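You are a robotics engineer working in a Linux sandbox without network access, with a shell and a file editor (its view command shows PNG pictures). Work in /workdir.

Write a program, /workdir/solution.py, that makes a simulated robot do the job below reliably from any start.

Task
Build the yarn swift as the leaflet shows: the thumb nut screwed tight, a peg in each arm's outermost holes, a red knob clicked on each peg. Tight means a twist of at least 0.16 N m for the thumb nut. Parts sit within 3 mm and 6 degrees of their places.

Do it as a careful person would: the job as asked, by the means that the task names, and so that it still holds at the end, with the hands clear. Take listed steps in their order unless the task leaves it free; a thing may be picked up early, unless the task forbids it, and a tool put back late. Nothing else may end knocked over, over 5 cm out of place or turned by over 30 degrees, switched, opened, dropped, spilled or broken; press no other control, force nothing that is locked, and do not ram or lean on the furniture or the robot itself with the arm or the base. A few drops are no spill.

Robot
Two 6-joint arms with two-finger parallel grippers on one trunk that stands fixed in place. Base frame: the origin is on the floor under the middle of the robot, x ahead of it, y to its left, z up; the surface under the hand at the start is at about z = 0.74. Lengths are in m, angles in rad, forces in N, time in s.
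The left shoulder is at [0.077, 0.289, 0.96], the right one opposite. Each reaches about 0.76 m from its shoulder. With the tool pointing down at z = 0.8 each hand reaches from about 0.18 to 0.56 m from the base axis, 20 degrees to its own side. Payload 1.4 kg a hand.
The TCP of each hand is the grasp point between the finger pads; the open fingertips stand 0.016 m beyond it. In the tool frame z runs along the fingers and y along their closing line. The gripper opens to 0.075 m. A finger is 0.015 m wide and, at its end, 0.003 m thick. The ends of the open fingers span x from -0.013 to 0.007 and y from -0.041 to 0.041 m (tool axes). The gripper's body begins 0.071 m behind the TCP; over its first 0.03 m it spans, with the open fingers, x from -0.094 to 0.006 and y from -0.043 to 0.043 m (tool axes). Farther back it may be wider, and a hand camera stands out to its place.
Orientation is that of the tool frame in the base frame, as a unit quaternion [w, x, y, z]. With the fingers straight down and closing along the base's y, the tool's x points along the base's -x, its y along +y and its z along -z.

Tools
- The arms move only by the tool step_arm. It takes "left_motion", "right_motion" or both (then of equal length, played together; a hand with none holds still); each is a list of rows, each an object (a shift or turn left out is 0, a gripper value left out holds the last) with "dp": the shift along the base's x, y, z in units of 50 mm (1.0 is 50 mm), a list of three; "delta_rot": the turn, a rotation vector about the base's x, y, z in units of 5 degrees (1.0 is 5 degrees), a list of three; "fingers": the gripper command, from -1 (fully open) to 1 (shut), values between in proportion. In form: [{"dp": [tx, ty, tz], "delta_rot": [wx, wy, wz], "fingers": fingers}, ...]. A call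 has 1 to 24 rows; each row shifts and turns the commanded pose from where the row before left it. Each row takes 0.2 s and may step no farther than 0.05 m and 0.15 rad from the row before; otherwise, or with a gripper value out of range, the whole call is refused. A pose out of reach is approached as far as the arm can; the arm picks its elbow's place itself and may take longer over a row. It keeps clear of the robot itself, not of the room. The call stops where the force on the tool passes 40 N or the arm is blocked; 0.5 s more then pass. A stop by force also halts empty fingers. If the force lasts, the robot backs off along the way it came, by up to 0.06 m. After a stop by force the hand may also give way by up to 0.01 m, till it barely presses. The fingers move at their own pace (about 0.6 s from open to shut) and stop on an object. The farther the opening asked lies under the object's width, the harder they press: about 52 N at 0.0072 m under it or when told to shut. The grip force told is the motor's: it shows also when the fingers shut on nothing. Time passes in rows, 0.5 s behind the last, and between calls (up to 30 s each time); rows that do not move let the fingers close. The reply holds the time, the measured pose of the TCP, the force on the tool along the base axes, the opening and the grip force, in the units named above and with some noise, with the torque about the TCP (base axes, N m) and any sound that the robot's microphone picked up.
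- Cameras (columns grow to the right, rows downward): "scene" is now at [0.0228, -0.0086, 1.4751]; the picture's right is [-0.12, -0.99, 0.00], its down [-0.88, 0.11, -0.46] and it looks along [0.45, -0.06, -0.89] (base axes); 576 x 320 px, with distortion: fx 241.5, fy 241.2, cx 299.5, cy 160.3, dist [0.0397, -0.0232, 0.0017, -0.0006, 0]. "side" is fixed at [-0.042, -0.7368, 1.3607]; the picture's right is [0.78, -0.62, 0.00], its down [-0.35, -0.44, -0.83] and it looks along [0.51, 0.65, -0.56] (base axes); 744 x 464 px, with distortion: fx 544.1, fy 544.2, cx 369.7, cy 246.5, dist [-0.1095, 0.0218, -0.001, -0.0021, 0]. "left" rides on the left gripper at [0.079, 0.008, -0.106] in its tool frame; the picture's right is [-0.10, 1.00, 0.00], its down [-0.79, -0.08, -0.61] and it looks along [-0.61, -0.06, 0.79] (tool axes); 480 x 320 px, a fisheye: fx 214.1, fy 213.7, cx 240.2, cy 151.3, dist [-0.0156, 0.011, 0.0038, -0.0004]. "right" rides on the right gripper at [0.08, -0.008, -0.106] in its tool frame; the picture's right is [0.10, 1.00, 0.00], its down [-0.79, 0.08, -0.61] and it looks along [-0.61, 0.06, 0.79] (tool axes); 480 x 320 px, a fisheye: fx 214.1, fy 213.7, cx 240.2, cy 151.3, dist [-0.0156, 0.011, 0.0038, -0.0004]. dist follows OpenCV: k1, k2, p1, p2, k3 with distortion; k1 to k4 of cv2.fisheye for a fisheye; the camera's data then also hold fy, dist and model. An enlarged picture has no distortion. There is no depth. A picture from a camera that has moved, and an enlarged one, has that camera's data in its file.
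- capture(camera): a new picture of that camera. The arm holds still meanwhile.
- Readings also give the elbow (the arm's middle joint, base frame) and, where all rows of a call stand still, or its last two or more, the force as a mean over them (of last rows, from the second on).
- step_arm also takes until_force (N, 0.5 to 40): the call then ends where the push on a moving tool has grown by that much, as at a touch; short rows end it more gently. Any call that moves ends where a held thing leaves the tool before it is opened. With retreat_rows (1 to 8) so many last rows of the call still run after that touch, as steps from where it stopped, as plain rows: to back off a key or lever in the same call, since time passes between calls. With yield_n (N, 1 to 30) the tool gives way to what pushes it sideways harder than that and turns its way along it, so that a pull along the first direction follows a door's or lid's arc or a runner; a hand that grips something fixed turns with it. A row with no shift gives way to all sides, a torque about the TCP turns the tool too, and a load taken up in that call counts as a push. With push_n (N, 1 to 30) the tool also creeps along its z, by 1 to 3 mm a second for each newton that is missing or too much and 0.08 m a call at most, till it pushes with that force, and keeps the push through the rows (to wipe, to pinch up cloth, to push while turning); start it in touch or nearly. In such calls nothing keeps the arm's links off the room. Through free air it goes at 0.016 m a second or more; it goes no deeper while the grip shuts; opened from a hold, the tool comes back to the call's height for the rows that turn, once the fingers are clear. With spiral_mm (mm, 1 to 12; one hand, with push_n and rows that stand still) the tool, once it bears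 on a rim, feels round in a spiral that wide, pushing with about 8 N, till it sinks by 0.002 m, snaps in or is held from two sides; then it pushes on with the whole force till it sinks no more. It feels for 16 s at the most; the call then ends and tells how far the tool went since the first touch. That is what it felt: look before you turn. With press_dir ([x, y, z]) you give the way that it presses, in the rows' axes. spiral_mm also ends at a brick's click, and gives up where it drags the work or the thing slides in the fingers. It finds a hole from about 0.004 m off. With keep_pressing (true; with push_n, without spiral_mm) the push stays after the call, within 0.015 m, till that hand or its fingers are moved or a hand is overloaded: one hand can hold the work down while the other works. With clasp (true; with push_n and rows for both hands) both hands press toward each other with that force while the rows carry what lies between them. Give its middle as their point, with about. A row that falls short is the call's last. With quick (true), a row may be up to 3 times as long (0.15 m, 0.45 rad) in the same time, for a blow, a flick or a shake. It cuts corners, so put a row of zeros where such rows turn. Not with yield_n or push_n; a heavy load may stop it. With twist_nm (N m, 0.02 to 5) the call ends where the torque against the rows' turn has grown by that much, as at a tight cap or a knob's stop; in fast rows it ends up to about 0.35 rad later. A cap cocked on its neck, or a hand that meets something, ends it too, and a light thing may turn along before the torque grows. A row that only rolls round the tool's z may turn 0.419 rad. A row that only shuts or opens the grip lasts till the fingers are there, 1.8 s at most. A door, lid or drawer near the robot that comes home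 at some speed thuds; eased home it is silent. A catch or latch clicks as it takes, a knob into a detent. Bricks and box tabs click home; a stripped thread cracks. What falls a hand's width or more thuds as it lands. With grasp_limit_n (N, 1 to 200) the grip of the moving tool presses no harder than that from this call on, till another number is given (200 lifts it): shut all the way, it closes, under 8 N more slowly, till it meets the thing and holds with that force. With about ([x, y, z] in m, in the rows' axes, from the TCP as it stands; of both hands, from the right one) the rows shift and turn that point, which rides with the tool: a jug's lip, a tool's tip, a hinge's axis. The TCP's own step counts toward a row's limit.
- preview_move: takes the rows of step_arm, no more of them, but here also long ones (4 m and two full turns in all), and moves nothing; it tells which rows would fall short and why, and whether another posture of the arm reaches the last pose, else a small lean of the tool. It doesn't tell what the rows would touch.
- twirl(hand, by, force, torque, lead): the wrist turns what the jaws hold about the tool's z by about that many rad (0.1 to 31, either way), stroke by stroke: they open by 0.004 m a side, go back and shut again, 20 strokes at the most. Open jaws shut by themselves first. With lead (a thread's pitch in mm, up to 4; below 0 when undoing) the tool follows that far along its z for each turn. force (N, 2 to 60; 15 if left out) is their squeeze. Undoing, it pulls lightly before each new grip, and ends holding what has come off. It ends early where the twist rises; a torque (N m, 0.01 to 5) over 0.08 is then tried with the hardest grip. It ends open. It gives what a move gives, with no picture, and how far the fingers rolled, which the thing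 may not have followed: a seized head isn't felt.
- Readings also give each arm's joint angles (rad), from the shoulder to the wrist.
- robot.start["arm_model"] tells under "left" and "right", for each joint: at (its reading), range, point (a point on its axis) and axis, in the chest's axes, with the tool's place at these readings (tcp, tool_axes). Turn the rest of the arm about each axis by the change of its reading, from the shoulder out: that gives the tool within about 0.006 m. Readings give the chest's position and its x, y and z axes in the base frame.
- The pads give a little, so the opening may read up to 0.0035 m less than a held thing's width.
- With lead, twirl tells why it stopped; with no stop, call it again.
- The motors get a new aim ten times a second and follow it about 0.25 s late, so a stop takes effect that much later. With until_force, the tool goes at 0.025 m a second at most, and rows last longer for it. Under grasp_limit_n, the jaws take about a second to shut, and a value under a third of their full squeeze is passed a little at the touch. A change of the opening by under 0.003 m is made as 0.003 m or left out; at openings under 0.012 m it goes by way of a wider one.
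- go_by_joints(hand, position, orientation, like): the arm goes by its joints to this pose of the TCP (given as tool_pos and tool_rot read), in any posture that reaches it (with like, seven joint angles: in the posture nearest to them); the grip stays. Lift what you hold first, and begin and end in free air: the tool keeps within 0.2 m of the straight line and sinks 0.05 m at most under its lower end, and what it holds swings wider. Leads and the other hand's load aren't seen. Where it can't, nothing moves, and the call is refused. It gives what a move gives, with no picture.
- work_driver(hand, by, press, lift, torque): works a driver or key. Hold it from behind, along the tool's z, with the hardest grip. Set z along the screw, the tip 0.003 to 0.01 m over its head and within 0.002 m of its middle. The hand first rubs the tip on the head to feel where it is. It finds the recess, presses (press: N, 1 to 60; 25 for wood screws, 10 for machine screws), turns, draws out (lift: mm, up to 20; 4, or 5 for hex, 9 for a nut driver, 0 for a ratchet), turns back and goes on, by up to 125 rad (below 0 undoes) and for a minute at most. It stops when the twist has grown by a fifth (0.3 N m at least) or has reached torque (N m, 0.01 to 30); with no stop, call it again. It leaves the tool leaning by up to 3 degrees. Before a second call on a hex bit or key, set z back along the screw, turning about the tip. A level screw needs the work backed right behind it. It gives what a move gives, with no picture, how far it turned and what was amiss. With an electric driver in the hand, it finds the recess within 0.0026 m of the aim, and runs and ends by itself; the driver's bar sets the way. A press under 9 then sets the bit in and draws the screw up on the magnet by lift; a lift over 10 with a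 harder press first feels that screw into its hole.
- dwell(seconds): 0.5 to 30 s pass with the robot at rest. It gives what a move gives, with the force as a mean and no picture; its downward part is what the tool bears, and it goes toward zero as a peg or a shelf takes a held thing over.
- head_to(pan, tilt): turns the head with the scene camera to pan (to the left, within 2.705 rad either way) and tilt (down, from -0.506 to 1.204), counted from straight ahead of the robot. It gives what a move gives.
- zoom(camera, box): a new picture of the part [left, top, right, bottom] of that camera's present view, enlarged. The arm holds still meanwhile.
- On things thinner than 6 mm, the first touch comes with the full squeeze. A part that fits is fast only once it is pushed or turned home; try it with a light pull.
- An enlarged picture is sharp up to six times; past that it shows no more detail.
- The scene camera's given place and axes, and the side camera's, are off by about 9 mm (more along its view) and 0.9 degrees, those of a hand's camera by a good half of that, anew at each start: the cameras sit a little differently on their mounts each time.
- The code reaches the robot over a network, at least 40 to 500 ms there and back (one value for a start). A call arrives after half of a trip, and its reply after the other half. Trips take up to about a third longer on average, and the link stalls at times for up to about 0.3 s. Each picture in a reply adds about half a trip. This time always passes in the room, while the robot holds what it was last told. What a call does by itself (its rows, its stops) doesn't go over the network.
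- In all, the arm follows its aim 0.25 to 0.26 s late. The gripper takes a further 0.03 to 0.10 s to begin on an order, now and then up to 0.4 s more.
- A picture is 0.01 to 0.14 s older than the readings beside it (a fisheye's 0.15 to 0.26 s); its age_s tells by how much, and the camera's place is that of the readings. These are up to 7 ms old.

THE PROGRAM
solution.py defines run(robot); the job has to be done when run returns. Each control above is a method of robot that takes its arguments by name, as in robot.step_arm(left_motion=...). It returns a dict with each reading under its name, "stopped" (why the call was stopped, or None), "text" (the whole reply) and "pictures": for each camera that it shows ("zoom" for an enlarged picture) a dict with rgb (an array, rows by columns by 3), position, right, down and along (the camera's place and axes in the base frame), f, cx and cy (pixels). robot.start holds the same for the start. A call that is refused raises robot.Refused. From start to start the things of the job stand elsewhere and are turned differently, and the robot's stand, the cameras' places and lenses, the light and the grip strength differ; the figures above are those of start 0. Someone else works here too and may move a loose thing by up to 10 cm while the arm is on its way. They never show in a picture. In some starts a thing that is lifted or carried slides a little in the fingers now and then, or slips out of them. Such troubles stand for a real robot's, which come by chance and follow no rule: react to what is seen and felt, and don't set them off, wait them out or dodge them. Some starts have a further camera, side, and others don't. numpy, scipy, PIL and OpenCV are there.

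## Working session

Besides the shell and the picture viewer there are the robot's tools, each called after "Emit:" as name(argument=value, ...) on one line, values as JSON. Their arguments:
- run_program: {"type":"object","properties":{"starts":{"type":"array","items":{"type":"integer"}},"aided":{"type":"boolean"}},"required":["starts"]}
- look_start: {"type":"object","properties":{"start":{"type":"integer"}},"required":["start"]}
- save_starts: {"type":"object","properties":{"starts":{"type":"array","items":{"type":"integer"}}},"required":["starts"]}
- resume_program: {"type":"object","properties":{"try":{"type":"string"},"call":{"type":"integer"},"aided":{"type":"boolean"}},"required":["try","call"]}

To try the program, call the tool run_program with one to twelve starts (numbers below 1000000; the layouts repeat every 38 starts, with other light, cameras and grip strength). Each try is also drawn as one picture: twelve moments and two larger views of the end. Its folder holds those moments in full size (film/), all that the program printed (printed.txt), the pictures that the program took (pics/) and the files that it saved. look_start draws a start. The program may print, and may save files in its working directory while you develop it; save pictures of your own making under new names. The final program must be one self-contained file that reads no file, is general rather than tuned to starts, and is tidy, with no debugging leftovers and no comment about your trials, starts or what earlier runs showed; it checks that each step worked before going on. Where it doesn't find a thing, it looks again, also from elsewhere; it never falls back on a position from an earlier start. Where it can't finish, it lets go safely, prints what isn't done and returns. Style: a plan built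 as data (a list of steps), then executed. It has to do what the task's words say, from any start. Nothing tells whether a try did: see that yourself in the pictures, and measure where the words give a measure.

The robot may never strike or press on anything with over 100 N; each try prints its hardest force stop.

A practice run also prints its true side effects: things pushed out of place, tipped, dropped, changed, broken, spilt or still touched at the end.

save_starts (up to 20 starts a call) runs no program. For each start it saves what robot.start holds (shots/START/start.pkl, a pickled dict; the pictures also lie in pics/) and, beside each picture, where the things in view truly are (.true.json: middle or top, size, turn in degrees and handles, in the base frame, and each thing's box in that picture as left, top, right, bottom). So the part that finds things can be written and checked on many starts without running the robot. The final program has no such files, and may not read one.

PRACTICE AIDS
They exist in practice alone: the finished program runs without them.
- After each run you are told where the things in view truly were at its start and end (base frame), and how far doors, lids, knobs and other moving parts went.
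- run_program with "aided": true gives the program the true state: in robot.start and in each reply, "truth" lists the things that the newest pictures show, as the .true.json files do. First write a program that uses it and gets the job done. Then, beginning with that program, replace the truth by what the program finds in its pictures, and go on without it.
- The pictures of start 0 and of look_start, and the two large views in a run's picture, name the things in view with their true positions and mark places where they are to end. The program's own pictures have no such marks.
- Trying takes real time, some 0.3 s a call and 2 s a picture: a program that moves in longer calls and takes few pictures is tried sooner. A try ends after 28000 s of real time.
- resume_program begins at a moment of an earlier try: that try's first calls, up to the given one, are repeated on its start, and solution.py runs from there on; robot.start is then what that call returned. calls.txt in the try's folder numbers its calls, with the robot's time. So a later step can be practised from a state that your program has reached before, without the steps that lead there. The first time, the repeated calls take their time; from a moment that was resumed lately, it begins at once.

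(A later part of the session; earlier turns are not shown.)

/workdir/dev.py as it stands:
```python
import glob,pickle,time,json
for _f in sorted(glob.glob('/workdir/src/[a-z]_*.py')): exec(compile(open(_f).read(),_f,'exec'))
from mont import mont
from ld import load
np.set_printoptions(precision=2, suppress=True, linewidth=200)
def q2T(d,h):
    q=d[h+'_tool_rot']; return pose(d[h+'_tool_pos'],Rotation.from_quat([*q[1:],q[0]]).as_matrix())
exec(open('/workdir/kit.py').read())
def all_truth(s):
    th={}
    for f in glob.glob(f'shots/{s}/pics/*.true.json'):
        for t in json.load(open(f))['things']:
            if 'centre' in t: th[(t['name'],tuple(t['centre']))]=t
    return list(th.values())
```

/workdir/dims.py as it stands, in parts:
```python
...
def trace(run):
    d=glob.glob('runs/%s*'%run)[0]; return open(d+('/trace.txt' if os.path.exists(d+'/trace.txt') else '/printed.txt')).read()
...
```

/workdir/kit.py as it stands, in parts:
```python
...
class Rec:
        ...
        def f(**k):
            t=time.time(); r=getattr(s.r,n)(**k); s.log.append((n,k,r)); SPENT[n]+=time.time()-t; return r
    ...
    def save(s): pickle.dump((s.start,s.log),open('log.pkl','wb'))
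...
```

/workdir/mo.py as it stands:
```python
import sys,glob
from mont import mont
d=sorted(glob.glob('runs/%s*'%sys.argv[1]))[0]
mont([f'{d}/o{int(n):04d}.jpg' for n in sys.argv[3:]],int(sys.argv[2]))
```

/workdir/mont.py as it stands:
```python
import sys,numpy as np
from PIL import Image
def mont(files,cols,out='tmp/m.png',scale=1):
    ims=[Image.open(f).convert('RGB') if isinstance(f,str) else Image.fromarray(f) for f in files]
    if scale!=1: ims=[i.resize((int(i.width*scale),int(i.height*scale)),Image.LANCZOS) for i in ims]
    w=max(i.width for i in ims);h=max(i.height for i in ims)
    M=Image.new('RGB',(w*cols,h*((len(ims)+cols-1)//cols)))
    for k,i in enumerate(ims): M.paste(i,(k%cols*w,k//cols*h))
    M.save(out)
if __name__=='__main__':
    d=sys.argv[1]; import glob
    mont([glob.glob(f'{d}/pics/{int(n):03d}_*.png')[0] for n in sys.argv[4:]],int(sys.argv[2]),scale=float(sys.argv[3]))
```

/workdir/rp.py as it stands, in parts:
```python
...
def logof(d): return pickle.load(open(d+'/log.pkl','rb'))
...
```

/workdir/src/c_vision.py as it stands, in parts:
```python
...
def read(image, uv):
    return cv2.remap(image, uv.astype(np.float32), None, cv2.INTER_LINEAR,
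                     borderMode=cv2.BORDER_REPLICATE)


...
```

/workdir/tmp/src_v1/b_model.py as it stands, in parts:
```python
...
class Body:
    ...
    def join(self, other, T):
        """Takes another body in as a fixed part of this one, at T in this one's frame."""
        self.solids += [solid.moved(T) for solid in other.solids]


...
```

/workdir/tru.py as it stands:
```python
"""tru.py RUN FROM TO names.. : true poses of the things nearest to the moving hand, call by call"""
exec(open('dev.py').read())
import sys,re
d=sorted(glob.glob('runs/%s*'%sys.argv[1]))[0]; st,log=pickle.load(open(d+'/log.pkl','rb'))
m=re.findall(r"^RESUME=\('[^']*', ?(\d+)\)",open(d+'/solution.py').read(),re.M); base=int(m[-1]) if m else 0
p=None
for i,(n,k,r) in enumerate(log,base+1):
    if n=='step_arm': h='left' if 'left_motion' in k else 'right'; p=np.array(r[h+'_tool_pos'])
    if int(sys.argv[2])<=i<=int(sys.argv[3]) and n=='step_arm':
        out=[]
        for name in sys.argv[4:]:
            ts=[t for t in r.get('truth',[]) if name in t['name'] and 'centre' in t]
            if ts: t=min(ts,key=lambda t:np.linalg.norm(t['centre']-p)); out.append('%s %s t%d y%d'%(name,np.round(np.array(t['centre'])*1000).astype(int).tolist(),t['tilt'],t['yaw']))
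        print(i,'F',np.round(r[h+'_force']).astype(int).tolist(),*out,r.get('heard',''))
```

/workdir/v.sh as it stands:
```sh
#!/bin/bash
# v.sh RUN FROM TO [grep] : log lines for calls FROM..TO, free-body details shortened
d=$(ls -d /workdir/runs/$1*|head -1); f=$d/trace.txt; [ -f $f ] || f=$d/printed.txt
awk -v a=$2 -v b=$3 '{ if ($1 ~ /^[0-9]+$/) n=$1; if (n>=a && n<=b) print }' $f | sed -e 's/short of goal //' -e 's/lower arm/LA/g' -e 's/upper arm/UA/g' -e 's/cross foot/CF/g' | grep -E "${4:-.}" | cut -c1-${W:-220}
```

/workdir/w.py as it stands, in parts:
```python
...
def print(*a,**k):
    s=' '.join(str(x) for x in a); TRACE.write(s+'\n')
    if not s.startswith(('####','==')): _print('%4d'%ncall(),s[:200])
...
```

View /workdir/tmp/m.png

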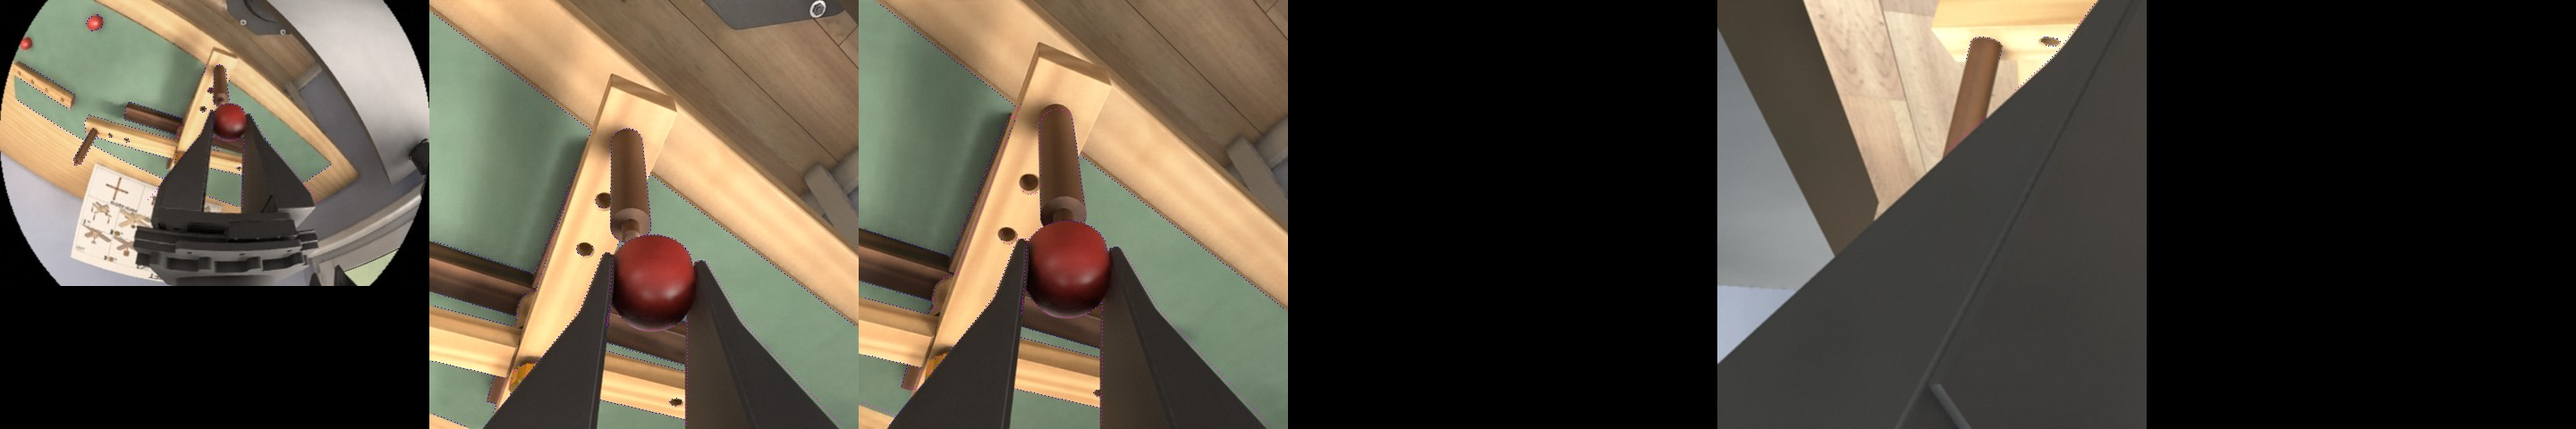

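```bash
cd /workdir && cat > xs.py <<'EOF'
"""cross-look use and outcome per insert attempt"""
import sys,re,glob
from collections import Counter
C=Counter()
for d in sorted(sum([glob.glob('runs/%s*'%a) for a in sys.argv[1:]],[])):
    cr=[]; kind=None
    for l in open(d+'/trace.txt'):
        m=re.match(r' *(\d+) +line_up (\w+) ',l)
        if m: cr=[]; n=m[1]; hand=m[2]
        m=re.search(r'look .*?\| (\w+( \w+)?) \[',l)
        if m and not cr: kind=m[1]
        if ' cross [' in l: cr.append(('IGNORED' not in l,re.findall(r'\d\.\d\d/\d+',l)))
        m=re.search(r'-> (press_peg|press_knob|slide_down) (\w+)',l)
        if m:
            st='none' if not cr else 'used' if cr[-1][0] else 'some' if any(c[0] for c in cr) else 'ignored'
            C[kind,st,m[2]]+=1
            if m[2]=='False' and kind not in('cross foot',) or st=='ignored': print(d[5:],n,hand,kind,st,m[2],cr[-1][1] if cr else '')
for k in sorted(C): print(k,C[k])
EOF
python3 xs.py 036 039
```

```text
036_start39 536 right knob ignored True ['1.00/1', '1.00/46']
036_start39 572 right knob ignored True ['0.00/0', '1.00/28']
036_start39 613 right knob ignored True ['0.00/0', '1.00/12']
036_start39 671 right knob ignored True ['0.00/0', '1.00/34']
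036_start44 227 left nut ignored False ['0.41/17', '0.57/30']
036_start44 239 left nut ignored False ['0.36/14', '0.68/28']
036_start44 254 left nut ignored False ['0.22/18', '0.57/28']
036_start44 267 left nut ignored False ['0.31/16', '0.54/24']
036_start44 294 left nut ignored False ['0.33/15', '0.96/68']
036_start44 311 left nut ignored False ['0.29/14', '0.98/62']
036_start44 324 left nut ignored False ['0.18/11', '0.97/61']
036_start44 336 left nut ignored False ['0.31/13', '0.98/61']
036_start51 534 right knob ignored True ['1.00/6', '0.94/54']
036_start51 613 right knob ignored True ['0.86/7', '0.95/61']
036_start56 692 right knob ignored False ['1.00/6', '1.00/65']
039_start12 477 right knob ignored True ['0.00/0', '1.00/44']
039_start12 589 right knob ignored True ['1.00/4', '1.00/51']
039_start2 503 right knob ignored True ['0.00/0', '1.00/52']
039_start2 590 right knob ignored True ['0.88/8', '0.84/58']
039_start2 661 right knob some False ['0.88/8', '0.82/56']
039_start3 525 right knob ignored True ['0.00/2', '0.91/53']
039_start3 563 right knob ignored True ['0.00/0', '1.00/52']
039_start4 670 right knob ignored True ['1.00/1', '1.00/48']
039_start4 701 right knob ignored True ['0.00/0', '1.00/46']
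039_start4 741 right knob ignored True ['1.00/3', '1.00/48']
039_start4 781 right knob ignored True ['1.00/3', '1.00/36']
039_start5 522 right knob ignored False ['0.00/0', '1.00/17']
039_start5 599 right knob ignored True ['0.00/0', '1.00/45']
039_start5 653 right knob none False 
039_start5 669 right knob none False 
039_start9 106 left washer ignored True ['0.15/20', '0.93/147']
039_start9 132 right lower arm none False 
('cross foot', 'none', 'False') 6
('cross foot', 'none', 'True') 11
('knob', 'ignored', 'False') 2
('knob', 'ignored', 'True') 17
('knob', 'none', 'False') 2
('knob', 'some', 'False') 1
('knob', 'some', 'True') 1
('knob', 'used', 'True') 11
('lower arm', 'none', 'False') 1
('lower arm', 'none', 'True') 11
('nut', 'ignored', 'False') 8
('nut', 'none', 'True') 1
('nut', 'used', 'True') 8
('peg', 'some', 'True') 1
('peg', 'used', 'True') 36
('spacer', 'none', 'True') 3
('spacer', 'used', 'True') 8
('upper arm', 'none', 'True') 10
('washer', 'ignored', 'True') 1
('washer', 'none', 'True') 9
('washer', 'used', 'True') 1
```

```bash
cd /workdir && cat > /tmp/mx.py <<'EOF'
import sys,re,glob
from PIL import Image
import numpy as np
ims=[]
for r,n in [('036_start39',536),('036_start39',572),('036_start51',534),('036_start56',692),('039_start12',477),('039_start2',503),('039_start2',661),('039_start3',563),('039_start4',670),('039_start4',701),('039_start5',599),('039_start12',589)]:
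    c=sorted(int(f[-8:-4]) for f in glob.glob('runs/%s/cross*.pkl'%r)); k=[x for x in c if x>n][1]
    ims.append(np.array(Image.open('runs/%s/o%04d.jpg'%(r,k)).resize((400,400))))
Image.fromarray(np.vstack([np.hstack(ims[k:k+4]) for k in range(0,12,4)])).save('tmp/m.png')
EOF
python3 /tmp/mx.py
```

```text
(no output)
```

View /workdir/tmp/m.png

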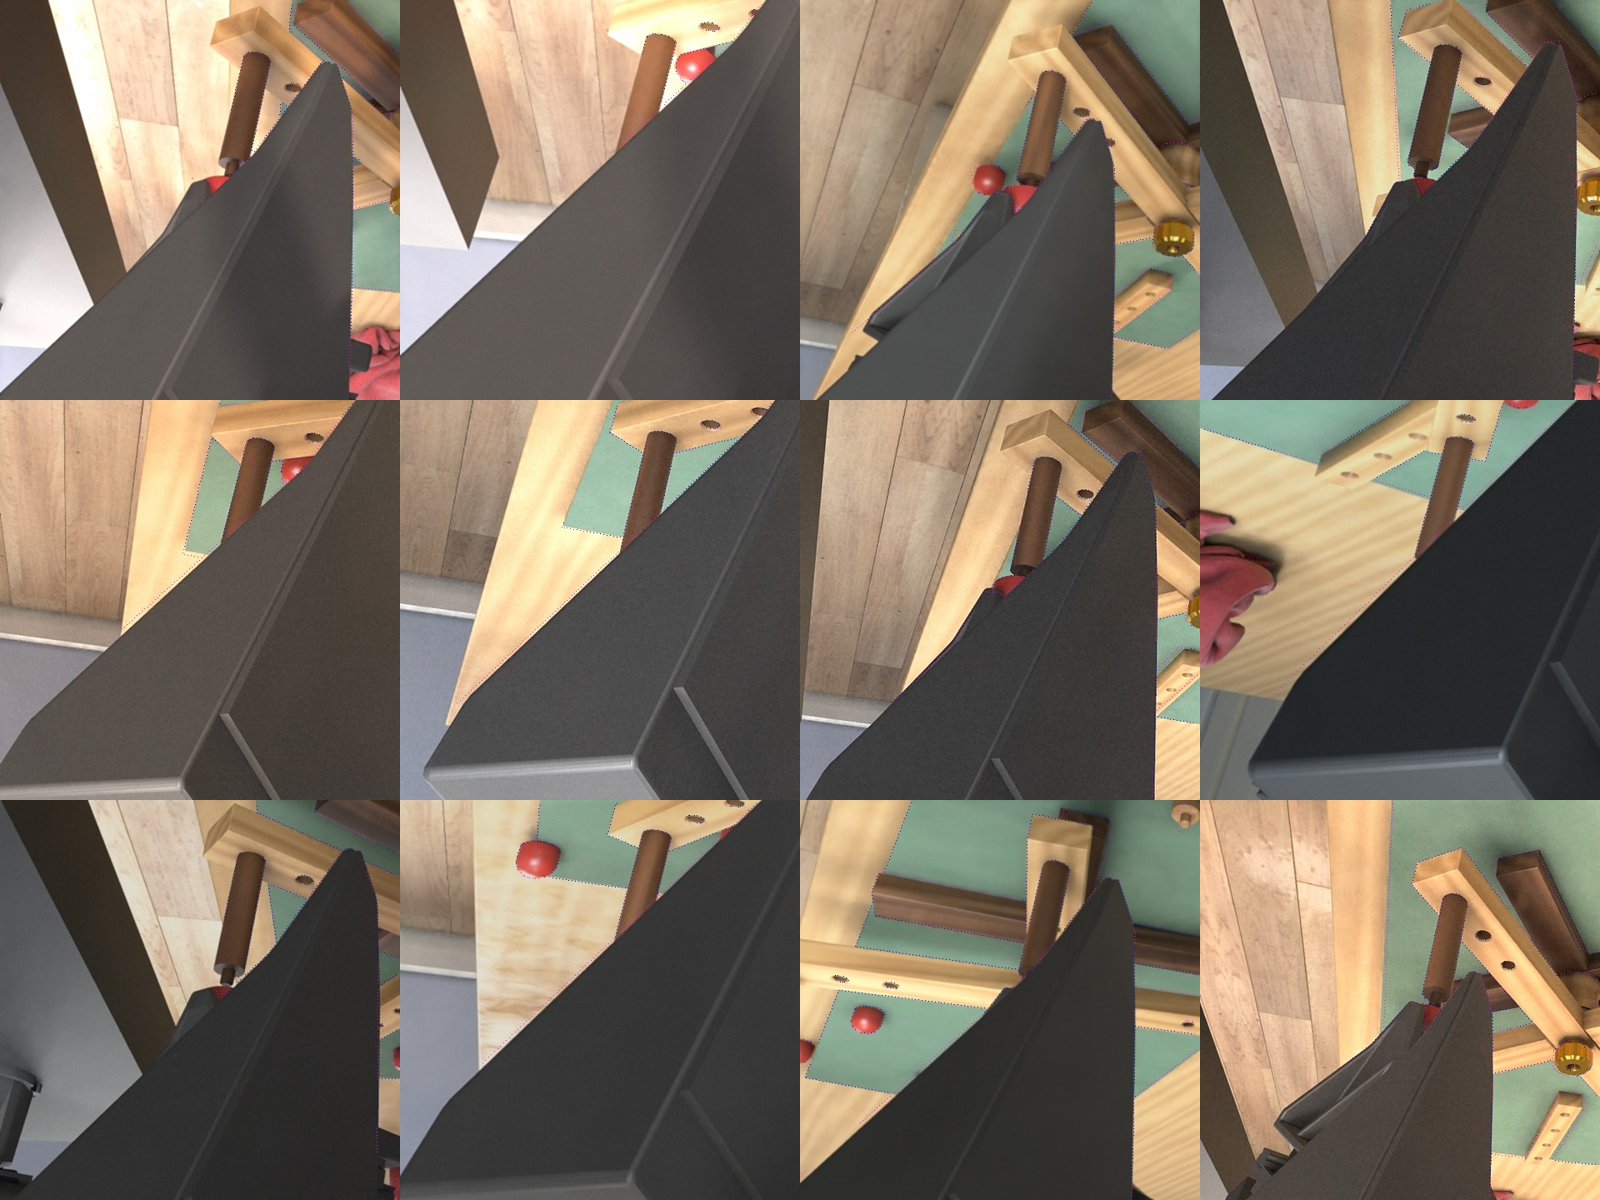

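```bash
cd /workdir && cat > kd.py <<'EOF'
"""true knob-over-peg offsets through each knob press"""
exec(open('rp.py').read())
import re
for d in sorted(sum([glob.glob('runs/%s*'%a) for a in sys.argv[1:]],[])):
    st,log=logof(d); tx=open(d+'/trace.txt').read()
    for a,z in zip(re.finditer(r'(\d+) +press_knob (\w+)',tx),re.finditer(r'(\d+) +-> press_knob (\w+)',tx)):
        out=[]
        for i in range(int(a[1])-1,int(z[1])):
            r=log[i][2]; p=np.array(r[a[2]+'_tool_pos'])
            k,g=[min([t for t in r['truth'] if t['name']==n and 'centre' in t],key=lambda t:np.linalg.norm(t['centre']-p+Z*h)) for n,h in(('peg knob',0),('swift peg',.05))]
            out.append('%.0f%s'%(np.linalg.norm(np.array(k['centre'])-g['centre'])*1000,'*'*('heard' in r)))
            if i==int(a[1])-1: lat=np.round((np.array(k['centre'])-g['centre'])[:2]*1000).astype(int).tolist(),g['tilt']
        print(d[5:],a[1],z[2],lat,' '.join(out))
EOF
python3 kd.py 036_start56 039_start5 039_start2 039_start12 039_start4
```

```text
036_start56 511 True ([0, 0], 1) 50 48 48 48 46* 47 47
036_start56 576 True ([1, -1], 1) 48 48 47 47 47* 47 47
036_start56 623 True ([1, 1], 0) 48 48 48 47 47* 47 46
036_start56 735 False ([8, 6], 0) 55 56 56 56 55 51 53 55
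036_start56 775 True ([0, 0], 1) 48 49 48 48 48 46* 46 46
039_start12 489 True ([0, 1], 0) 52 48 47 47 46* 46 47
039_start12 522 True ([0, 0], 1) 48 47 47 48 47 46* 47 46
039_start12 560 True ([-1, 1], 1) 48 47 48 47 47* 47 47
039_start12 610 True ([-2, -2], 0) 55 54 54 54 49 48 48 47* 47 47
039_start2 520 True ([0, 0], 1) 49 47 47 47 46* 46 46
039_start2 559 True ([0, -2], 3) 49 48 48 48 47* 46 47
039_start2 602 True ([0, -1], 1) 48 48 48 47 46* 47 47
039_start2 680 False ([0, 0], 1) 52 48 48 47 47 47 47 47 48
039_start2 701 True ([0, -1], 1) 49 48 48 46* 47 47
039_start4 679 True ([0, -1], 2) 49 48 48 48 46* 46 47
039_start4 713 True ([-1, -1], 1) 49 47 47 47 46* 46 47
039_start4 752 True ([-1, -1], 2) 49 47 47 47 46* 46 46
039_start4 802 True ([0, -1], 1) 49 48 48 48 47* 47 46
039_start5 547 False ([3, 2], 2) 54 54 54 54 54 54 53 24 24
039_start5 608 True ([0, -1], 0) 50 48 48 47 47* 47 47
039_start5 660 False ([-1, -1], 2) 56 56 56 57 57 57 57 57 57
039_start5 682 False ([0, -2], 1) 56 56 56 56 56 57 57 57 56
```

```bash
cd /workdir && W=330 ./v.sh 039_start11 440 475 | sed -E 's/\| (UA) [^|]*//g' | cut -c1-220; python3 tru.py 039_start11 445 456 "swift peg" "thumb nut" | cut -c1-130
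```

```text
 440   cross [0.3 0 -0.3 0 0.2 0] 0.97/37 E[-3,-3,1]t1/1 base 0.94/168 E[-5,-3,0]y89t1/0 
 440   trim 0 x [0.5 0.2 1.6 1.2 -1.1 3.0] -> [0.5 0.2 1.6 1.2 -1.1 3.0] left 0.8
 441  soft  [-0.9 -0.8 -6.3 -0.4 0.6 -0.1] F [-2.0 -0.1 1.0] tz 0.08 open 0.0125
 442  push 4 [1.4 1.3 7.5 0.6 -0.7 -0.1] F [1.6 1.0 4.1] tz 0.05 open 0.0125
 442  press_peg right  
 443   soft  [-0.3 0.7 -5.0 -0.2 0.2 0.4] F [-8.2 -7.7 -1.9] tz -0.03 open 0.0125
 444   push 4 [-0.2 0 -2.0 -0.2 0 0.1] F [-2.0 -1.9 3.8] tz -0.07 open 0.0125
 445   press [0 0 -7.0] went [0.6 -2.0 -2.6 -0.3 0 -0.3] F [-4.9 -2.9 6.4]
 446   soft  [-0.6 0.4 1.8 0.3 0.1 0.2] F [6.6 7.0 0.2] tz -0.07 open 0.0125
 446   -> press_peg True
 446  let_go right 0.045
 447   grip 0.026 ->0.0257
 450  look [0.2 -0.5 0 0 0 -0.1] board 0.96 | foot [0.1 -0.9 0 0 0 -0.2] 0.00/0 E[-5,-3,0]y0t0/0 | LA [0.1 -0.9 0 0 -0.1 -0.3] 0.00/0 E[-5,-3,0]y0t0/0 | peg [-0.5 -1.4 0.3 -0.7 -0.1 -0.4] 0.88/159 E[-4,-4,1]t0/0
#### done: push peg 3 into an outermost hole 31 calls
== checkpoint real 1182s call 450
 450 turn_arms -0.017 0.140
 450 turn_arms 1.571
 450  push_arms 1.571
 451   travel left [260, 370, 1010] off [-1.4 1.5 -0.1 0.2 0.2 0.2]
push peg 4 into an outermost hole: the right hand did not arrive
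 452 recover
 453  soft  [-0.9 2.0 -6.2 -0.1 0.7 0.1] F [2.0 1.4 6.8] tz -0.04 open 0.0046
 454  grip 0.019 ->0.0185
 455  soft  [-1.1 3.1 4.0 0.7 0.4 0.1] F [0.5 0.1 -2.8] tz -0.02 open 0.0185
== checkpoint real 1205s call 455
 456 travel right [260, -370, 1010] off [2.3 1.8 0.8 1.0 -0.2 -0.1]
 459 forget peg@[391, -320, 809]
#### done: find the parts 4 calls
== checkpoint real 1219s call 459
 459 turn_arms -0.630 0.140
 459  push_arms -0.630
 460   travel right [418, -261, 865] off [2 5 10 1 -1 -0]
 461   look [2.1 -3.0 1.1 0.4 -0.5 0.1] board 0.97 | foot [0.3 0.6 0 0 0 0] 0.98/57 E[-4,-5,0]y-1t0/0 | LA [-0.1 0.5 0 -0.1 -0.1 -0.1] 0.97/188 E[-4,-5,0]y-90t0/0 
 463   soft  [-0.7 2.7 1.6 0.2 0.1 -0.1] F [4.9 -0.2 -1.3] tz 0.07 open 0.0000
 465   look [-0.6 1.9 -1.4 0.1 -0.2 0.1] board 0.98 | foot [-0.3 -0.2 0 0 0 0.1] 1.00/66 E[-4,-5,0]y-1t0/0 | LA [0.4 -0.7 -0.1 0.6 0.3 1.0] 0.98/214 E[-4,-5,0]y88t1/0 
 465   -> push_arms True
 465 take <c4.7 right peg@[436, -318, 752] pitch 4 along 0 roll 0 tilt 0>
 466  travel right [431, -318, 863] off [0.5 1.8 -0.1 0.2 0 0.2]
 466  inspect right peg@[436, -318, 752]
 468   look [-0.2 -1.0 1.8 -0.1 0.1 0.1] board 0.89 | peg [-0.4 0.1 0 0 0 -0.1] 0.90/105 E[-4,-6,0]t0/0
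 469  trim 0 x [1.0 -0.2 -0.2 0.1 -0.5 -0.1] -> [1.0 -0.2 -0.2 0.1 -0.5 -0.1] left 0.5
 470  grip 0.000 ->0.0125
 471  look [0.3 -1.5 0.5 0 -0.1 -0.2] board 0.94 | peg [0.3 -0.4 0 0 0 0] 0.85/27 E[-4,-6,-1]t0/0
 471  forget peg@[436, -319, 752]
 472  -> take True
 472 insert right UA@[364, -162, 807] 
 473  travel right [217, -95, 904] off [1.2 3.8 3.0 0.3 0.2 0]
 473  watcher right 
 474   travel left [350, 240, 1030] off [-0.9 -0.3 -0.1 -0.2 0 0]
 475   look [1.4 -2.7 0.1 0.3 -0.1 0.1] board 0.91
 475  line_up right UA@[364, -162, 807]  0.015 left 0
445 F [-5, -3, 6] swift peg [463, 53, 840] t6 y-36 thumb nut [366, -77, 836] t1 y8 
446 F [7, 7, 0] swift peg [459, 52, 850] t1 y-36 thumb nut [365, -78, 836] t0 y8 
447 F [0, -1, 0] swift peg [458, 52, 855] t0 y-36 thumb nut [365, -78, 836] t0 y8 
448 F [1, 0, -2] swift peg [458, 52, 855] t0 y-36 thumb nut [365, -78, 836] t0 y8 
451 F [4, 0, 2] swift peg [236, 16, 854] t0 y-25 thumb nut [365, -78, 836] t0 y8 
452 F [2, 3, 14] swift peg [297, 33, 835] t14 y-38 thumb nut [348, -104, 852] t11 y23 
453 F [2, 1, 7] swift peg [299, 30, 840] t15 y-38 thumb nut [350, -110, 846] t7 y23 
454 F [1, 2, 1] swift peg [301, 27, 861] t10 y-38 thumb nut [353, -118, 836] t0 y23 
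455 F [0, 0, -3] swift peg [301, 27, 861] t10 y-39 thumb nut [353, -118, 836] t0 y23 
456 F [4, 1, 2] swift peg [211, -183, 854] t0 y20 thumb nut [369, -157, 836] t0 y19 
```

```bash
cd /workdir && W=330 ./v.sh 039_start4 428 540 "take|insert|inspect|press_peg|grip|:|forget|turn_arms|put_aside|set_down|let_go|cross|find" | sed -E 's/\| (UA|foot|LA) [^|]*//g' | cut -c1-170; python3 tru.py 039_start4 432 440 "swift peg" | cut -c1-130;  python3 tru.py 039_start4 500 512 "swift peg" "thumb nut"| cut -c1-130
```

```text
 428  press_peg right  
 432   -> press_peg True
 432  let_go right 0.045
 433   grip 0.026 ->0.0255
#### done: push peg 3 into an outermost hole 29 calls
 436 turn_arms 0.014 0.140
 436 turn_arms 1.571
 468 turn_arms 0.113 0.140
 468 take <c2.3 right peg@[434, -437, 752] pitch 12 along 0 roll 0 tilt 0>
 469  inspect right peg@[434, -437, 752]
 473  grip 0.000 ->0.0125
 474  forget peg@[435, -438, 752]
 475  -> take True
 475 insert right UA@[380, -125, 807] 
 481   cross [0 0 0 0 0 0] 0.00/47 E[-24,-6,0]t1/1 base 0.00/101 E[-5,18,0]y-11t0/0 IGNORED
 486   cross [0 0 0 0 0 0] 0.00/35 E[-24,-4,0]t2/2 base 0.00/116 E[-7,23,0]y-11t0/0 IGNORED
 490   cross [0 0 0 0 0 0] 0.00/0 E[-24,-4,0]t3/3 base 0.21/106 E[-11,25,0]y-11t0/0 IGNORED
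 495   cross [0 0 0 0 0 0] 0.00/0 E[-24,-4,0]t4/4 base 0.15/111 E[-12,25,0]y-11t0/0 IGNORED
 500   cross [0 0 0 0 0 0] 0.00/0 E[-23,-3,0]t4/5 base 0.11/109 E[-15,27,0]y-12t0/0 IGNORED
push peg 4 into an outermost hole: the peg cannot be lined up from here
 513 forget peg@[374, -287, 811]
 513 forget peg@[384, 33, 810]
#### done: find the parts 5 calls
 513 turn_arms -0.532 0.140
 519 insert right UA@[380, -126, 808] 
 526   cross [0 0 0 0 0 0] 0.00/36 E[-26,-15,0]t1/1 base 0.00/105 E[-6,19,0]y76t1/1 IGNORED
 534   cross [0 0 0 0 0 0] 0.00/25 E[-27,-15,0]t1/1 base 0.04/105 E[-9,22,-1]y75t5/6 IGNORED
push peg 2 into an outermost hole: the peg has turned in the fingers, or its place has
#### done: find the parts 5 calls
432 F [7, 5, 0] swift peg [463, 28, 845] t1 y-20 
433 F [6, 5, -1] swift peg [463, 27, 855] t0 y-21 
434 F [0, 0, -3] swift peg [463, 27, 855] t0 y-21 
437 F [4, 1, 2] swift peg [239, 1, 854] t0 y-24 
438 F [1, 0, 1] swift peg [310, -4, 814] t13 y-20 
440 F [5, 0, 0] swift peg [300, -186, 823] t14 y-49 
501 F [-8, -2, -2] swift peg [541, -162, 875] t5 y-25 thumb nut [385, -143, 836] t0 y-145 
502 F [-8, -2, -2] swift peg [542, -161, 876] t5 y-25 thumb nut [385, -143, 836] t0 y-145 
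503 F [-5, -1, -1] swift peg [544, -160, 876] t6 y-26 thumb nut [385, -143, 836] t0 y-145 
504 F [-1, -1, 0] swift peg [544, -160, 876] t6 y-26 thumb nut [385, -143, 836] t0 y-145 
505 F [0, 0, 0] swift peg [544, -160, 876] t6 y-25 thumb nut [385, -143, 836] t0 y-145 
506 F [3, 1, 1] swift peg [543, -160, 876] t5 y-25 thumb nut [385, -143, 836] t0 y-145 
507 F [3, 0, 1] swift peg [543, -160, 876] t5 y-25 thumb nut [385, -143, 836] t0 y-145 
508 F [-4, -2, -2] swift peg [543, -160, 893] t6 y-25 thumb nut [385, -143, 836] t0 y-145 
509 F [5, 1, 2] swift peg [225, -141, 854] t0 y146 thumb nut [385, -143, 836] t0 y-145 
510 F [3, -1, 2] swift peg [281, -360, 989] t10 y-65 thumb nut [385, -143, 836] t0 y-145 
```

```bash
cd /workdir && W=330 ./v.sh 039_start9 176 215 | cut -c1-210; python3 tru.py 039_start9 183 196 "swift arm" | cut -c1-130
```

```text
 176  grip 0.000 ->0.0296
 176  forget UA@[534, 168, 749]
 177  -> take True
 177 insert left LA@[390, -45, 807] 
 178  travel left [412, -51, 870] off [3.3 1.4 7.6 -0.3 -1.2 0.2]
 178  line_up left LA@[390, -45, 807]  0.023  0
 180   look [-1.8 1.2 -2.8 -0.4 0.2 -0.4] board 0.95 | UA [-2.9 0.5 -5.7 0.3 4.6 0.4] 0.43/120 E[5,-14,-5]y1t6/2 | foot [0.3 -1.1 0 0 0 -0.2] 1.00/73 E[9,-16,0]y-0t0/0 | LA [1.3 -0.1 0 -0.8 0.3 0.1] 0.95/415 E[
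 185   trim 5 x [9.7 -1.3 0.7 -2.3 -7.1 0.2] -> [-0.6 -0.2 -0.6 0.6 -0.4 0.3] left 0.8
 187   look [-0.9 0 0.9 0 -0.1 0] board 0.99 | UA [-0.7 -0.1 0.5 -0.2 1.3 -0.8] 0.60/170 E[6,-14,-5]y0t0/6 | foot [0.2 -0.3 0 0 0 0] 1.00/57 E[9,-16,0]y-0t0/0 | LA [0.4 0 0 -0.1 0.1 0] 0.96/413 E[9,-16,1]y0t1/1
 191   trim 4 x [1.1 0.1 -1.8 0.4 -1.6 1.0] -> [-0.2 -0.2 -0.3 -0.1 -0.9 -0.8] left 0.6
 193   look [0.1 0.2 0 0.1 0.1 -0.1] board 1.00 | UA [-4 0 21 0 35 0] 1.00/2 E[6,-15,14]y1t35/6 | foot [0.3 0.3 0 0 0 0] 1.00/29 E[9,-16,0]y-0t0/0 | LA [-0.1 0.3 -0.1 0.8 -0.3 0.2] 0.97/225 E[9,-16,1]y0t1/1
lap the other arm over it: the UA has turned in the fingers, or its place has
 193 recover
 194  soft  [0 0.1 -0.1 0 0 0] F [-1.2 1.7 -1.9] tz -0.01 open 0.0296
 195  soft  [-0.1 -0.9 -1.2 0.2 0.3 0.1] F [-0.3 0 -3.0] tz 0.02 open 0.0296
== checkpoint real 413s call 195
 196 travel left [360, 300, 1000] off [0.3 -3.9 -3.0 -0.1 1.0 -0.4]
#### done: find the parts 4 calls
== checkpoint real 420s call 199
 199 put_aside left
 199  set_down left 
lap the other arm over it: there is no place to set the UA down
 199 recover
#### done: find the parts 3 calls
== checkpoint real 424s call 202
 202 put_aside left
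 202  set_down left 
lap the other arm over it: there is no place to set the UA down
 202 recover
 202 give_up
 202  put_aside left
 202   set_down left 
Not done: lap the other arm over it; put the thumb nut on the bolt; screw the thumb nut tight; push peg 1 into an outermost hole; push peg 2 into an outermost hole; push peg 3 into an outermost hole; push peg 4
total calls 202 real 425s cpu 57 {'head_to': 1, 'step_arm': 260, 'capture': 29, 'zoom': 29}
183 F [1, 0, -1] swift arm [385, -31, 851] t6 y-14 
184 F [1, -2, -2] swift arm [385, -31, 851] t6 y-15 
185 F [-1, 0, -2] swift arm [384, -31, 851] t6 y-15 
188 F [-2, 3, 0] swift arm [388, -28, 851] t7 y-13 
189 F [-2, 3, 1] swift arm [387, -29, 849] t7 y-13 
190 F [-2, 3, -2] swift arm [386, -29, 849] t6 y-13 
191 F [-2, 2, -1] swift arm [386, -30, 849] t6 y-13 
194 F [-1, 2, -2] swift arm [386, -30, 849] t6 y-13 
195 F [0, 0, -3] swift arm [385, -29, 870] t7 y-13 
196 F [5, 0, 2] swift arm [328, 317, 999] t15 y0 
```

```bash
cd /workdir && W=330 ./v.sh 039_start9 166 177 | cut -c1-170; python3 mo.py 039_start9 1 180 187
```

```text
 167   soft  [1.3 1.1 2.2 0.5 -0.2 0] F [-4.0 -1.9 0] tz -0.07 open 0.0000
 169   look [0.3 0.8 1.2 0.2 -0.1 0] board 0.95 | foot [0.6 -0.4 0 0 0 -0.1] 0.98/81 E[9,-17,0]y-0t0/0 | LA [0.5 0.2 0 0.1 -1.4 0] 0.92/133 E[9,-17,1]y0t1/1
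 169   -> push_arms True
 169 take <c4.2 left UA@[533, 168, 749] pitch 16 along 28 roll 0 tilt 0>
 170  travel right [260, -370, 1010] off [1.1 3.5 -2.1 0.7 1.4 -0.2]
 171  travel left [533, 157, 817] off [3.3 0.7 5.3 -0.4 -0.4 0.4]
 171  inspect left UA@[533, 168, 749]
 173   look [2.4 0.5 2.2 -0.2 -0.1 -0.1] board 0.83 | UA [-0.3 0.5 0 0 0 0.2] 0.73/218 E[9,-17,0]y0t0/0
 175  trim 1 x [1.2 -1.5 -2.7 0.1 -0.2 -0.4] -> [-0.5 -1.0 0 0.2 0.4 -0.3] left 0.5
 176  grip 0.000 ->0.0296
 176  forget UA@[534, 168, 749]
 177  -> take True
 177 insert left LA@[390, -45, 807] 
```

View /workdir/tmp/m.png

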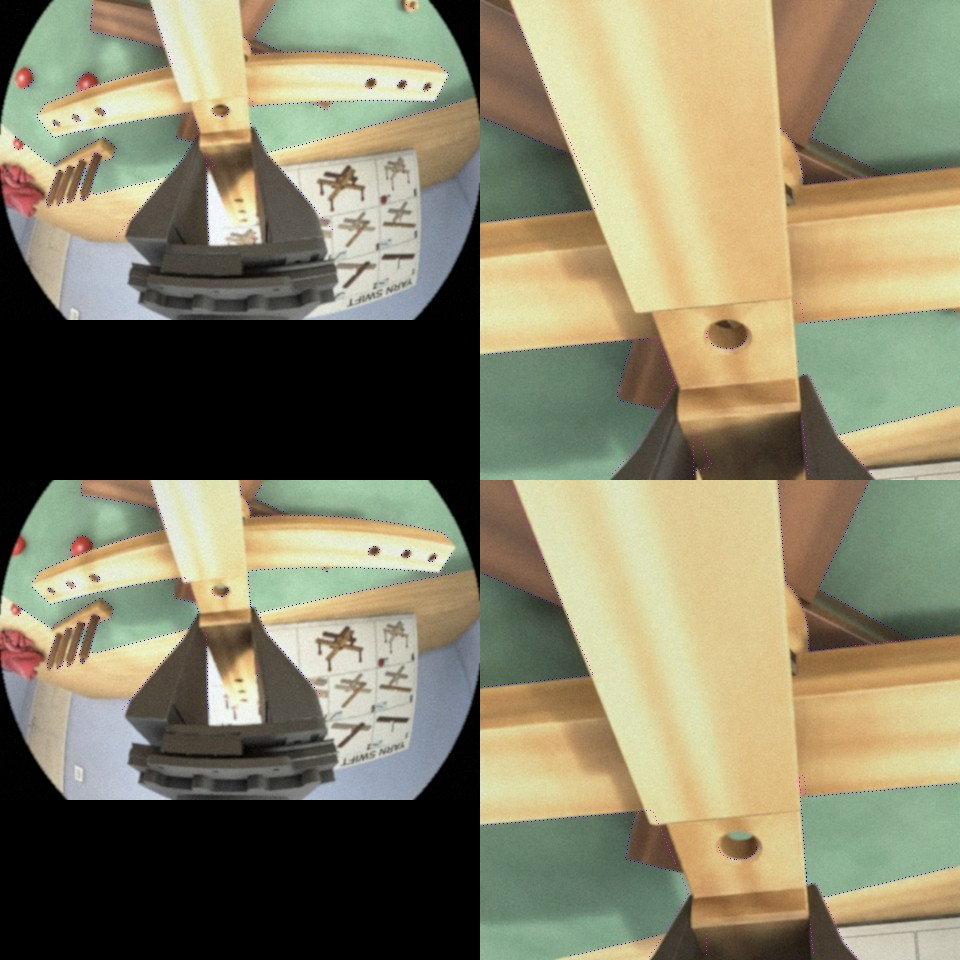

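```bash
cd /workdir && cat src/e_find.py; W=400 ./v.sh 039_start9 0 8 find | cut -c1-330; cat reinsp.py | head -30
```

```text
# --------------------------------------------------------------------------- finding the parts

CELL = 2 * MM                                             # the grid of a view from above
GRID = np.mgrid[-0.22:0.24:CELL, -0.5:0.5:CELL, 0:1].transpose(1, 2, 3, 0)[:, :, 0]
BARS = ("foot", "cross foot", "lower arm", "upper arm")
ALIKE = (BARS, ("washer",), ("peg",), ("knob",), ("spacer", "nut"))
TOPPLED = pose(R=turn(Y * np.pi / 2))


def on_top(T, shift=4.0, yaw=3.0):
    """How the pose of a thing on a level top may differ from T."""
    yaw *= 4 if abs(T[2, 2]) < 0.5 else 1
    return carry_over(spread([shift, shift, 0.02], [0.01, 0.01, yaw]), pose(R=T[:3, :3]))


def rests(kind, x, y, yaw, toppled):
    """Poses, in the board's frame, in which a loose part can lie with its middle over a point."""
    radius, height = extent(kind)
    out = np.r_[[x, y] - np.clip([x, y], *MAT.T * MM), 0]
    off, centred = np.linalg.norm(out), pose(-Z * height / 2)
    held = [T for T in FIXTURES.get(kind, []) if np.hypot(*(T[:2, 3] - (x, y))) < 0.012]
    if held or kind == "peg" and toppled != 1:
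        return held
    if toppled == 1:
        return [flat(x, y, radius - STEP * MM * (off > 0), yaw) @ TOPPLED @ centred]
    poses = [flat(x, y, 0, yaw)] * bool(off < 0.004 or kind in BARS and off < radius)
    poses += [flat(x, y, -STEP * MM, yaw)] * bool(off > radius - 0.004)
    if 0 < off < radius + 0.004 and kind not in BARS:
        leans = np.arange(10, 37) * DEG
        beyond = (STEP * MM / np.sin(leans) - radius) * np.cos(leans)
        k = np.abs(beyond + height / 2 * np.sin(leans) - off).argmin()
        z = height / 2 * np.cos(leans[k]) - beyond[k] * np.tan(leans[k])
        poses.append(pose((x, y, z), turn(np.cross(Z, unit(out)) * leans[k])) @ centred)
    return [T @ upended(kind) for T in poses] if toppled else poses


def favour(tones, stuff, behind):
    """How much more like a stuff colours are than like what else would show there."""
    misfits = [np.min([np.linalg.norm((tones - looks[k]) * [1, 1, 0.6], axis=-1) for looks in PALETTE], 0)
               for k in (behind, stuff)]
    return np.subtract(*np.minimum(misfits, 0.45)) * (behind != STUFF.index("unknown"))


def find_board(sight):
    """The pose of the board that best covers the green in the first view."""
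    view, cell = sight.views[0], 4 * MM
    grid = np.mgrid[0:0.9:cell, -0.8:0.8:cell, TOP:TOP + 1].transpose(1, 2, 3, 0)[:, :, 0]
    uv = view.project(apply(inv(sight.C), grid))
    green = (read(view.green, uv) - 0.02) * view.shows(uv)
    plan = np.mgrid[-0.32:0.321:cell, -0.48:0.481:cell, 0:1].transpose(1, 2, 3, 0)[:, :, 0]
    best = (0.2, None)
    for yaw in np.arange(-20, 21) * DEG:
        xy = (plan @ turn(Z * yaw))[..., :2] / MM
        on_mat, on_rack = (((xy > part[:, 0]) & (xy < part[:, 1])).all(-1) for part in (MAT, RACK))
        score = cv2.filter2D(green, -1, (on_mat - 2.0 * on_rack) / on_mat.sum(),
                             borderType=cv2.BORDER_CONSTANT)
        if score.max() > best[0]:
            best = (score.max(), flat(*grid[np.unravel_index(score.argmax(), score.shape)], yaw))
    return best[1]


class Search:
    """Looks for parts in what a sight shows beyond the bodies that are known, other than
    where phantoms turned out not to be."""

    def __init__(self, sight, bodies, phantoms=()):
        self.sight, self.bodies, self.board, self.phantoms = sight, list(bodies), bodies[0], phantoms

    def spots(self, kind, lying, count):
        """The places and yaws where a part's top view best matches the pictures."""
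        radius, height = extent(kind)
        stance = pose(Z * radius) @ TOPPLED @ pose(-Z * height / 2) if lying else pose()
        half = 0.19 if kind in BARS else 0.05
        plan = np.mgrid[-half:half + 1e-6:CELL, -half:half + 1e-6:CELL, -3:-2].reshape(3, -1).T
        depth, stuffs, _ = cast([(Body(kind, pose()), pose(-3 * Z) @ stance)], unit(plan))
        P = apply(inv(self.sight.C) @ self.board.T,
                  GRID + Z * (3 - np.median(depth[np.isfinite(depth)])))
        depth, behind, _ = (a.reshape(P.shape[:2]) for a in cast(
            self.sight.place(self.bodies), unit(P.reshape(-1, 3))))
        tones, seen = np.zeros(P.shape, np.float32), np.zeros(P.shape[:2], bool)
        for view in self.sight.views:
            uv = view.project(P)
            shown = view.shows(uv) & (P[..., 2] > 0.02)
            tones[shown], seen[shown] = read(view.tones, uv)[shown], True
        seen &= depth > np.linalg.norm(P, axis=-1) - 0.004
        side = int(np.sqrt(len(plan)))
        layers = [(favour(tones, stuff, behind) * seen,
                   np.float32(stuffs == stuff).reshape(side, side) * (3 if STUFF[stuff] == "hole" else 1))
                  for stuff in set(stuffs) - {STUFF.index("unknown")}]
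        yaws = (np.arange(0, 180, 3) if kind in BARS else np.arange(0, 360, 15) if lying else [0])
        scores = np.zeros((len(yaws), *seen.shape), np.float32)
        for score, yaw in zip(scores, yaws):
            spin = cv2.getRotationMatrix2D((side // 2, side // 2), float(yaw), 1)
            for gain, mask in layers:
                score += cv2.filter2D(gain, -1, cv2.warpAffine(mask, spin, (side, side)),
                                      borderType=cv2.BORDER_CONSTANT)
        score, found = scores.max(0), []
        for _ in range(count):
            k = np.unravel_index(score.argmax(), score.shape)
            yaw = yaws[scores[(slice(None), *k)].argmax()] * DEG
            found.append((*GRID[k][:2], yaw, lying))
            away = np.abs((GRID - GRID[k]) @ turn(Z * yaw))
            score[(away[..., 0] < (half if kind in BARS else 1.5 * radius)) & (away[..., 1] < 1.5 * radius)] = -np.inf
        return found

    def gain(self, body):
        """By how much the colours are better explained with the body: summed over its
        area in square mm, and on average."""
        M = self.sight.frame(body) @ body.T
        corners = apply(M, np.vstack([solid.corners for solid in body.solids]))
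        view = max(self.sight.views, key=lambda v: v.f[0] * v.shows(v.project(corners)).mean() ** 3)
        low, high = (np.clip(f(view.project(corners), 0), 0, view.size) for f in (np.min, np.max))
        step = max(1, np.sqrt(np.prod(high - low) / 8000))
        uv = np.mgrid[low[0]:high[0] + 1:step, low[1]:high[1] + 1:step].reshape(2, -1).T
        uv = uv[view.shows(uv, 0)]
        if len(uv) < 20:
            return 0.0, 0.0
        rays = view.rays(uv)
        depth, stuff, _ = cast([(body, M)], rays)
        far, behind, _ = cast(self.sight.place([b for b in self.bodies if b is not body]), rays)
        tones = read(view.tones, uv[None])[0]
        shown = depth < far - 0.001
        gains = favour(tones, stuff, behind)[shown]
        return gains @ (step * depth[shown] / view.f[0] / MM) ** 2, gains.sum() / max(len(gains), 20)

    def trial(self, kind, T):
        """A part fitted to the pictures from a pose in the board's frame."""
        T = self.board.T @ T
        body = Body(kind, T, on_top(T))
        self.sight.fit(self.bodies + [body], [body], (6, 4, 3), camera=False, only=[body])
        body.total, body.mean = self.gain(body)
        body.merit = body.total * (0.3 + body.support) * (0.75 if tilt_of(T) > 1 else 1)
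        return body

    def resettle(self, body, thorough=False):
        """The best of the ways in which a part can rest about where it seems to be."""
        for thorough in (thorough, False):
            T = inv(self.board.T) @ body.T
            x, y, _ = apply(inv(self.board.T), body.middle)
            yaw = np.arctan2(T[1, 2], T[0, 2])
            yaws = range(0, 360, 30) if thorough else (0, 180) * (body.toppled == 1)
            ways = [(yaw, 0)] + [(yaw + more * DEG, 1) for more in yaws]
            ways += [(yaw, 2)] * (body.kind in ("nut", "knob") and (thorough or body.toppled == 2))
            poses = [rest for way in ways for rest in rests(body.kind, x, y, *way)]
            body = max([self.trial(body.kind, T) for T in poses], key=lambda b: b.merit, default=body)
        return body

    def find(self, kinds, sure=0.55):
        """As many of these kinds of parts as the pictures show with that much support."""
        known = len(self.bodies)
        for group in ALIKE:
            wanted = [kind for kind in kinds if kind in group]
            self.accept([self.trial(kind, T) for kind in set(wanted)
                         for T in FIXTURES.get(kind, [])], wanted, sure)
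            while wanted and self.accept(self.trials(wanted), wanted, sure):
                pass
        return self.bodies[known:]

    def trials(self, wanted):
        found = []
        for kind in sorted(set(wanted)):
            for lying in [False] * (kind != "peg") + [True] * (kind not in BARS + ("washer",)):
                found += [self.trial(kind, T) for spot in self.spots(kind, lying, len(wanted) + 2)
                          for T in rests(kind, *spot)]
        return [b if b.kind in BARS else self.resettle(b) for b in found if b.merit > 15]

    def accept(self, trials, wanted, sure):
        count = len(wanted)
        for body in sorted(trials, key=lambda b: -b.merit):
            if (body.kind in wanted and body.support > sure
                    and not any(other.kind == body.kind and np.linalg.norm(other.middle - body.middle) < 0.015
                                for other in self.phantoms)
                    and self.gain(body)[0] > max(0.7 * body.total, 15)):
                wanted.remove(body.kind)
                self.bodies.append(body)
        return len(wanted) < count
   6  find 0.35 | CF@[461, 221, 749] t0 0.86 E[6,-24,0]y1t0/0 | LA@[532, 164, 749] t0 0.79 E[7,-21,0]y1t0/0 | foot@[394, -52, 749] t0 0.85 E[9,-22,0]y0t0/0 | UA@[539, -268, 749] t0 0.77 E[14,-23,0]y1t0/0 
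   6  find 0.55 | UA@[533, 168, 749] t0 0.84 E[8,-17,0]y0t0/0 | CF@[463, 228, 749] t0 0.83 E[8,-17,0]y-0t0/0 | LA@[534, -262, 749] t0 0.77 E[9,-17,0]y0t0/0 | foot@[393, -47, 749] t0 0.75 E[8,-17,0]y0t0/0 | washer@[384, 143, 757] t0 1.00 E[9,-17,0]t0/0 | peg@[449, -370, 752] t0 0.95 E[9,-18,1]t0/0 | peg@[449, -325, 752] t0 1.00 E
from rp import *
import time
for run in sys.argv[1:]:
  for d in sorted(glob.glob('/workdir/runs/%s*'%run)):
    out=[]
    for l in open(d+'/trace.txt'):
        w=l.split()
        if len(w)>2 and w[1]=='inspect' and w[3].split('@')[0] in('nut','spacer','knob'):
            n=int(w[0])+2
            b,(arm,close,free,wide)=state(d.split('/')[-1],n); part=free[0]; T=part.T
            try: b.inspect(arm,part); out.append('%d %s %d>%d'%(n,part.kind,tilt_of(T)/DEG,tilt_of(part.T)/DEG))
            except Setback as e: out.append('%d %s gone'%(n,part.kind))
    print(d[-11:],'; '.join(out))
```

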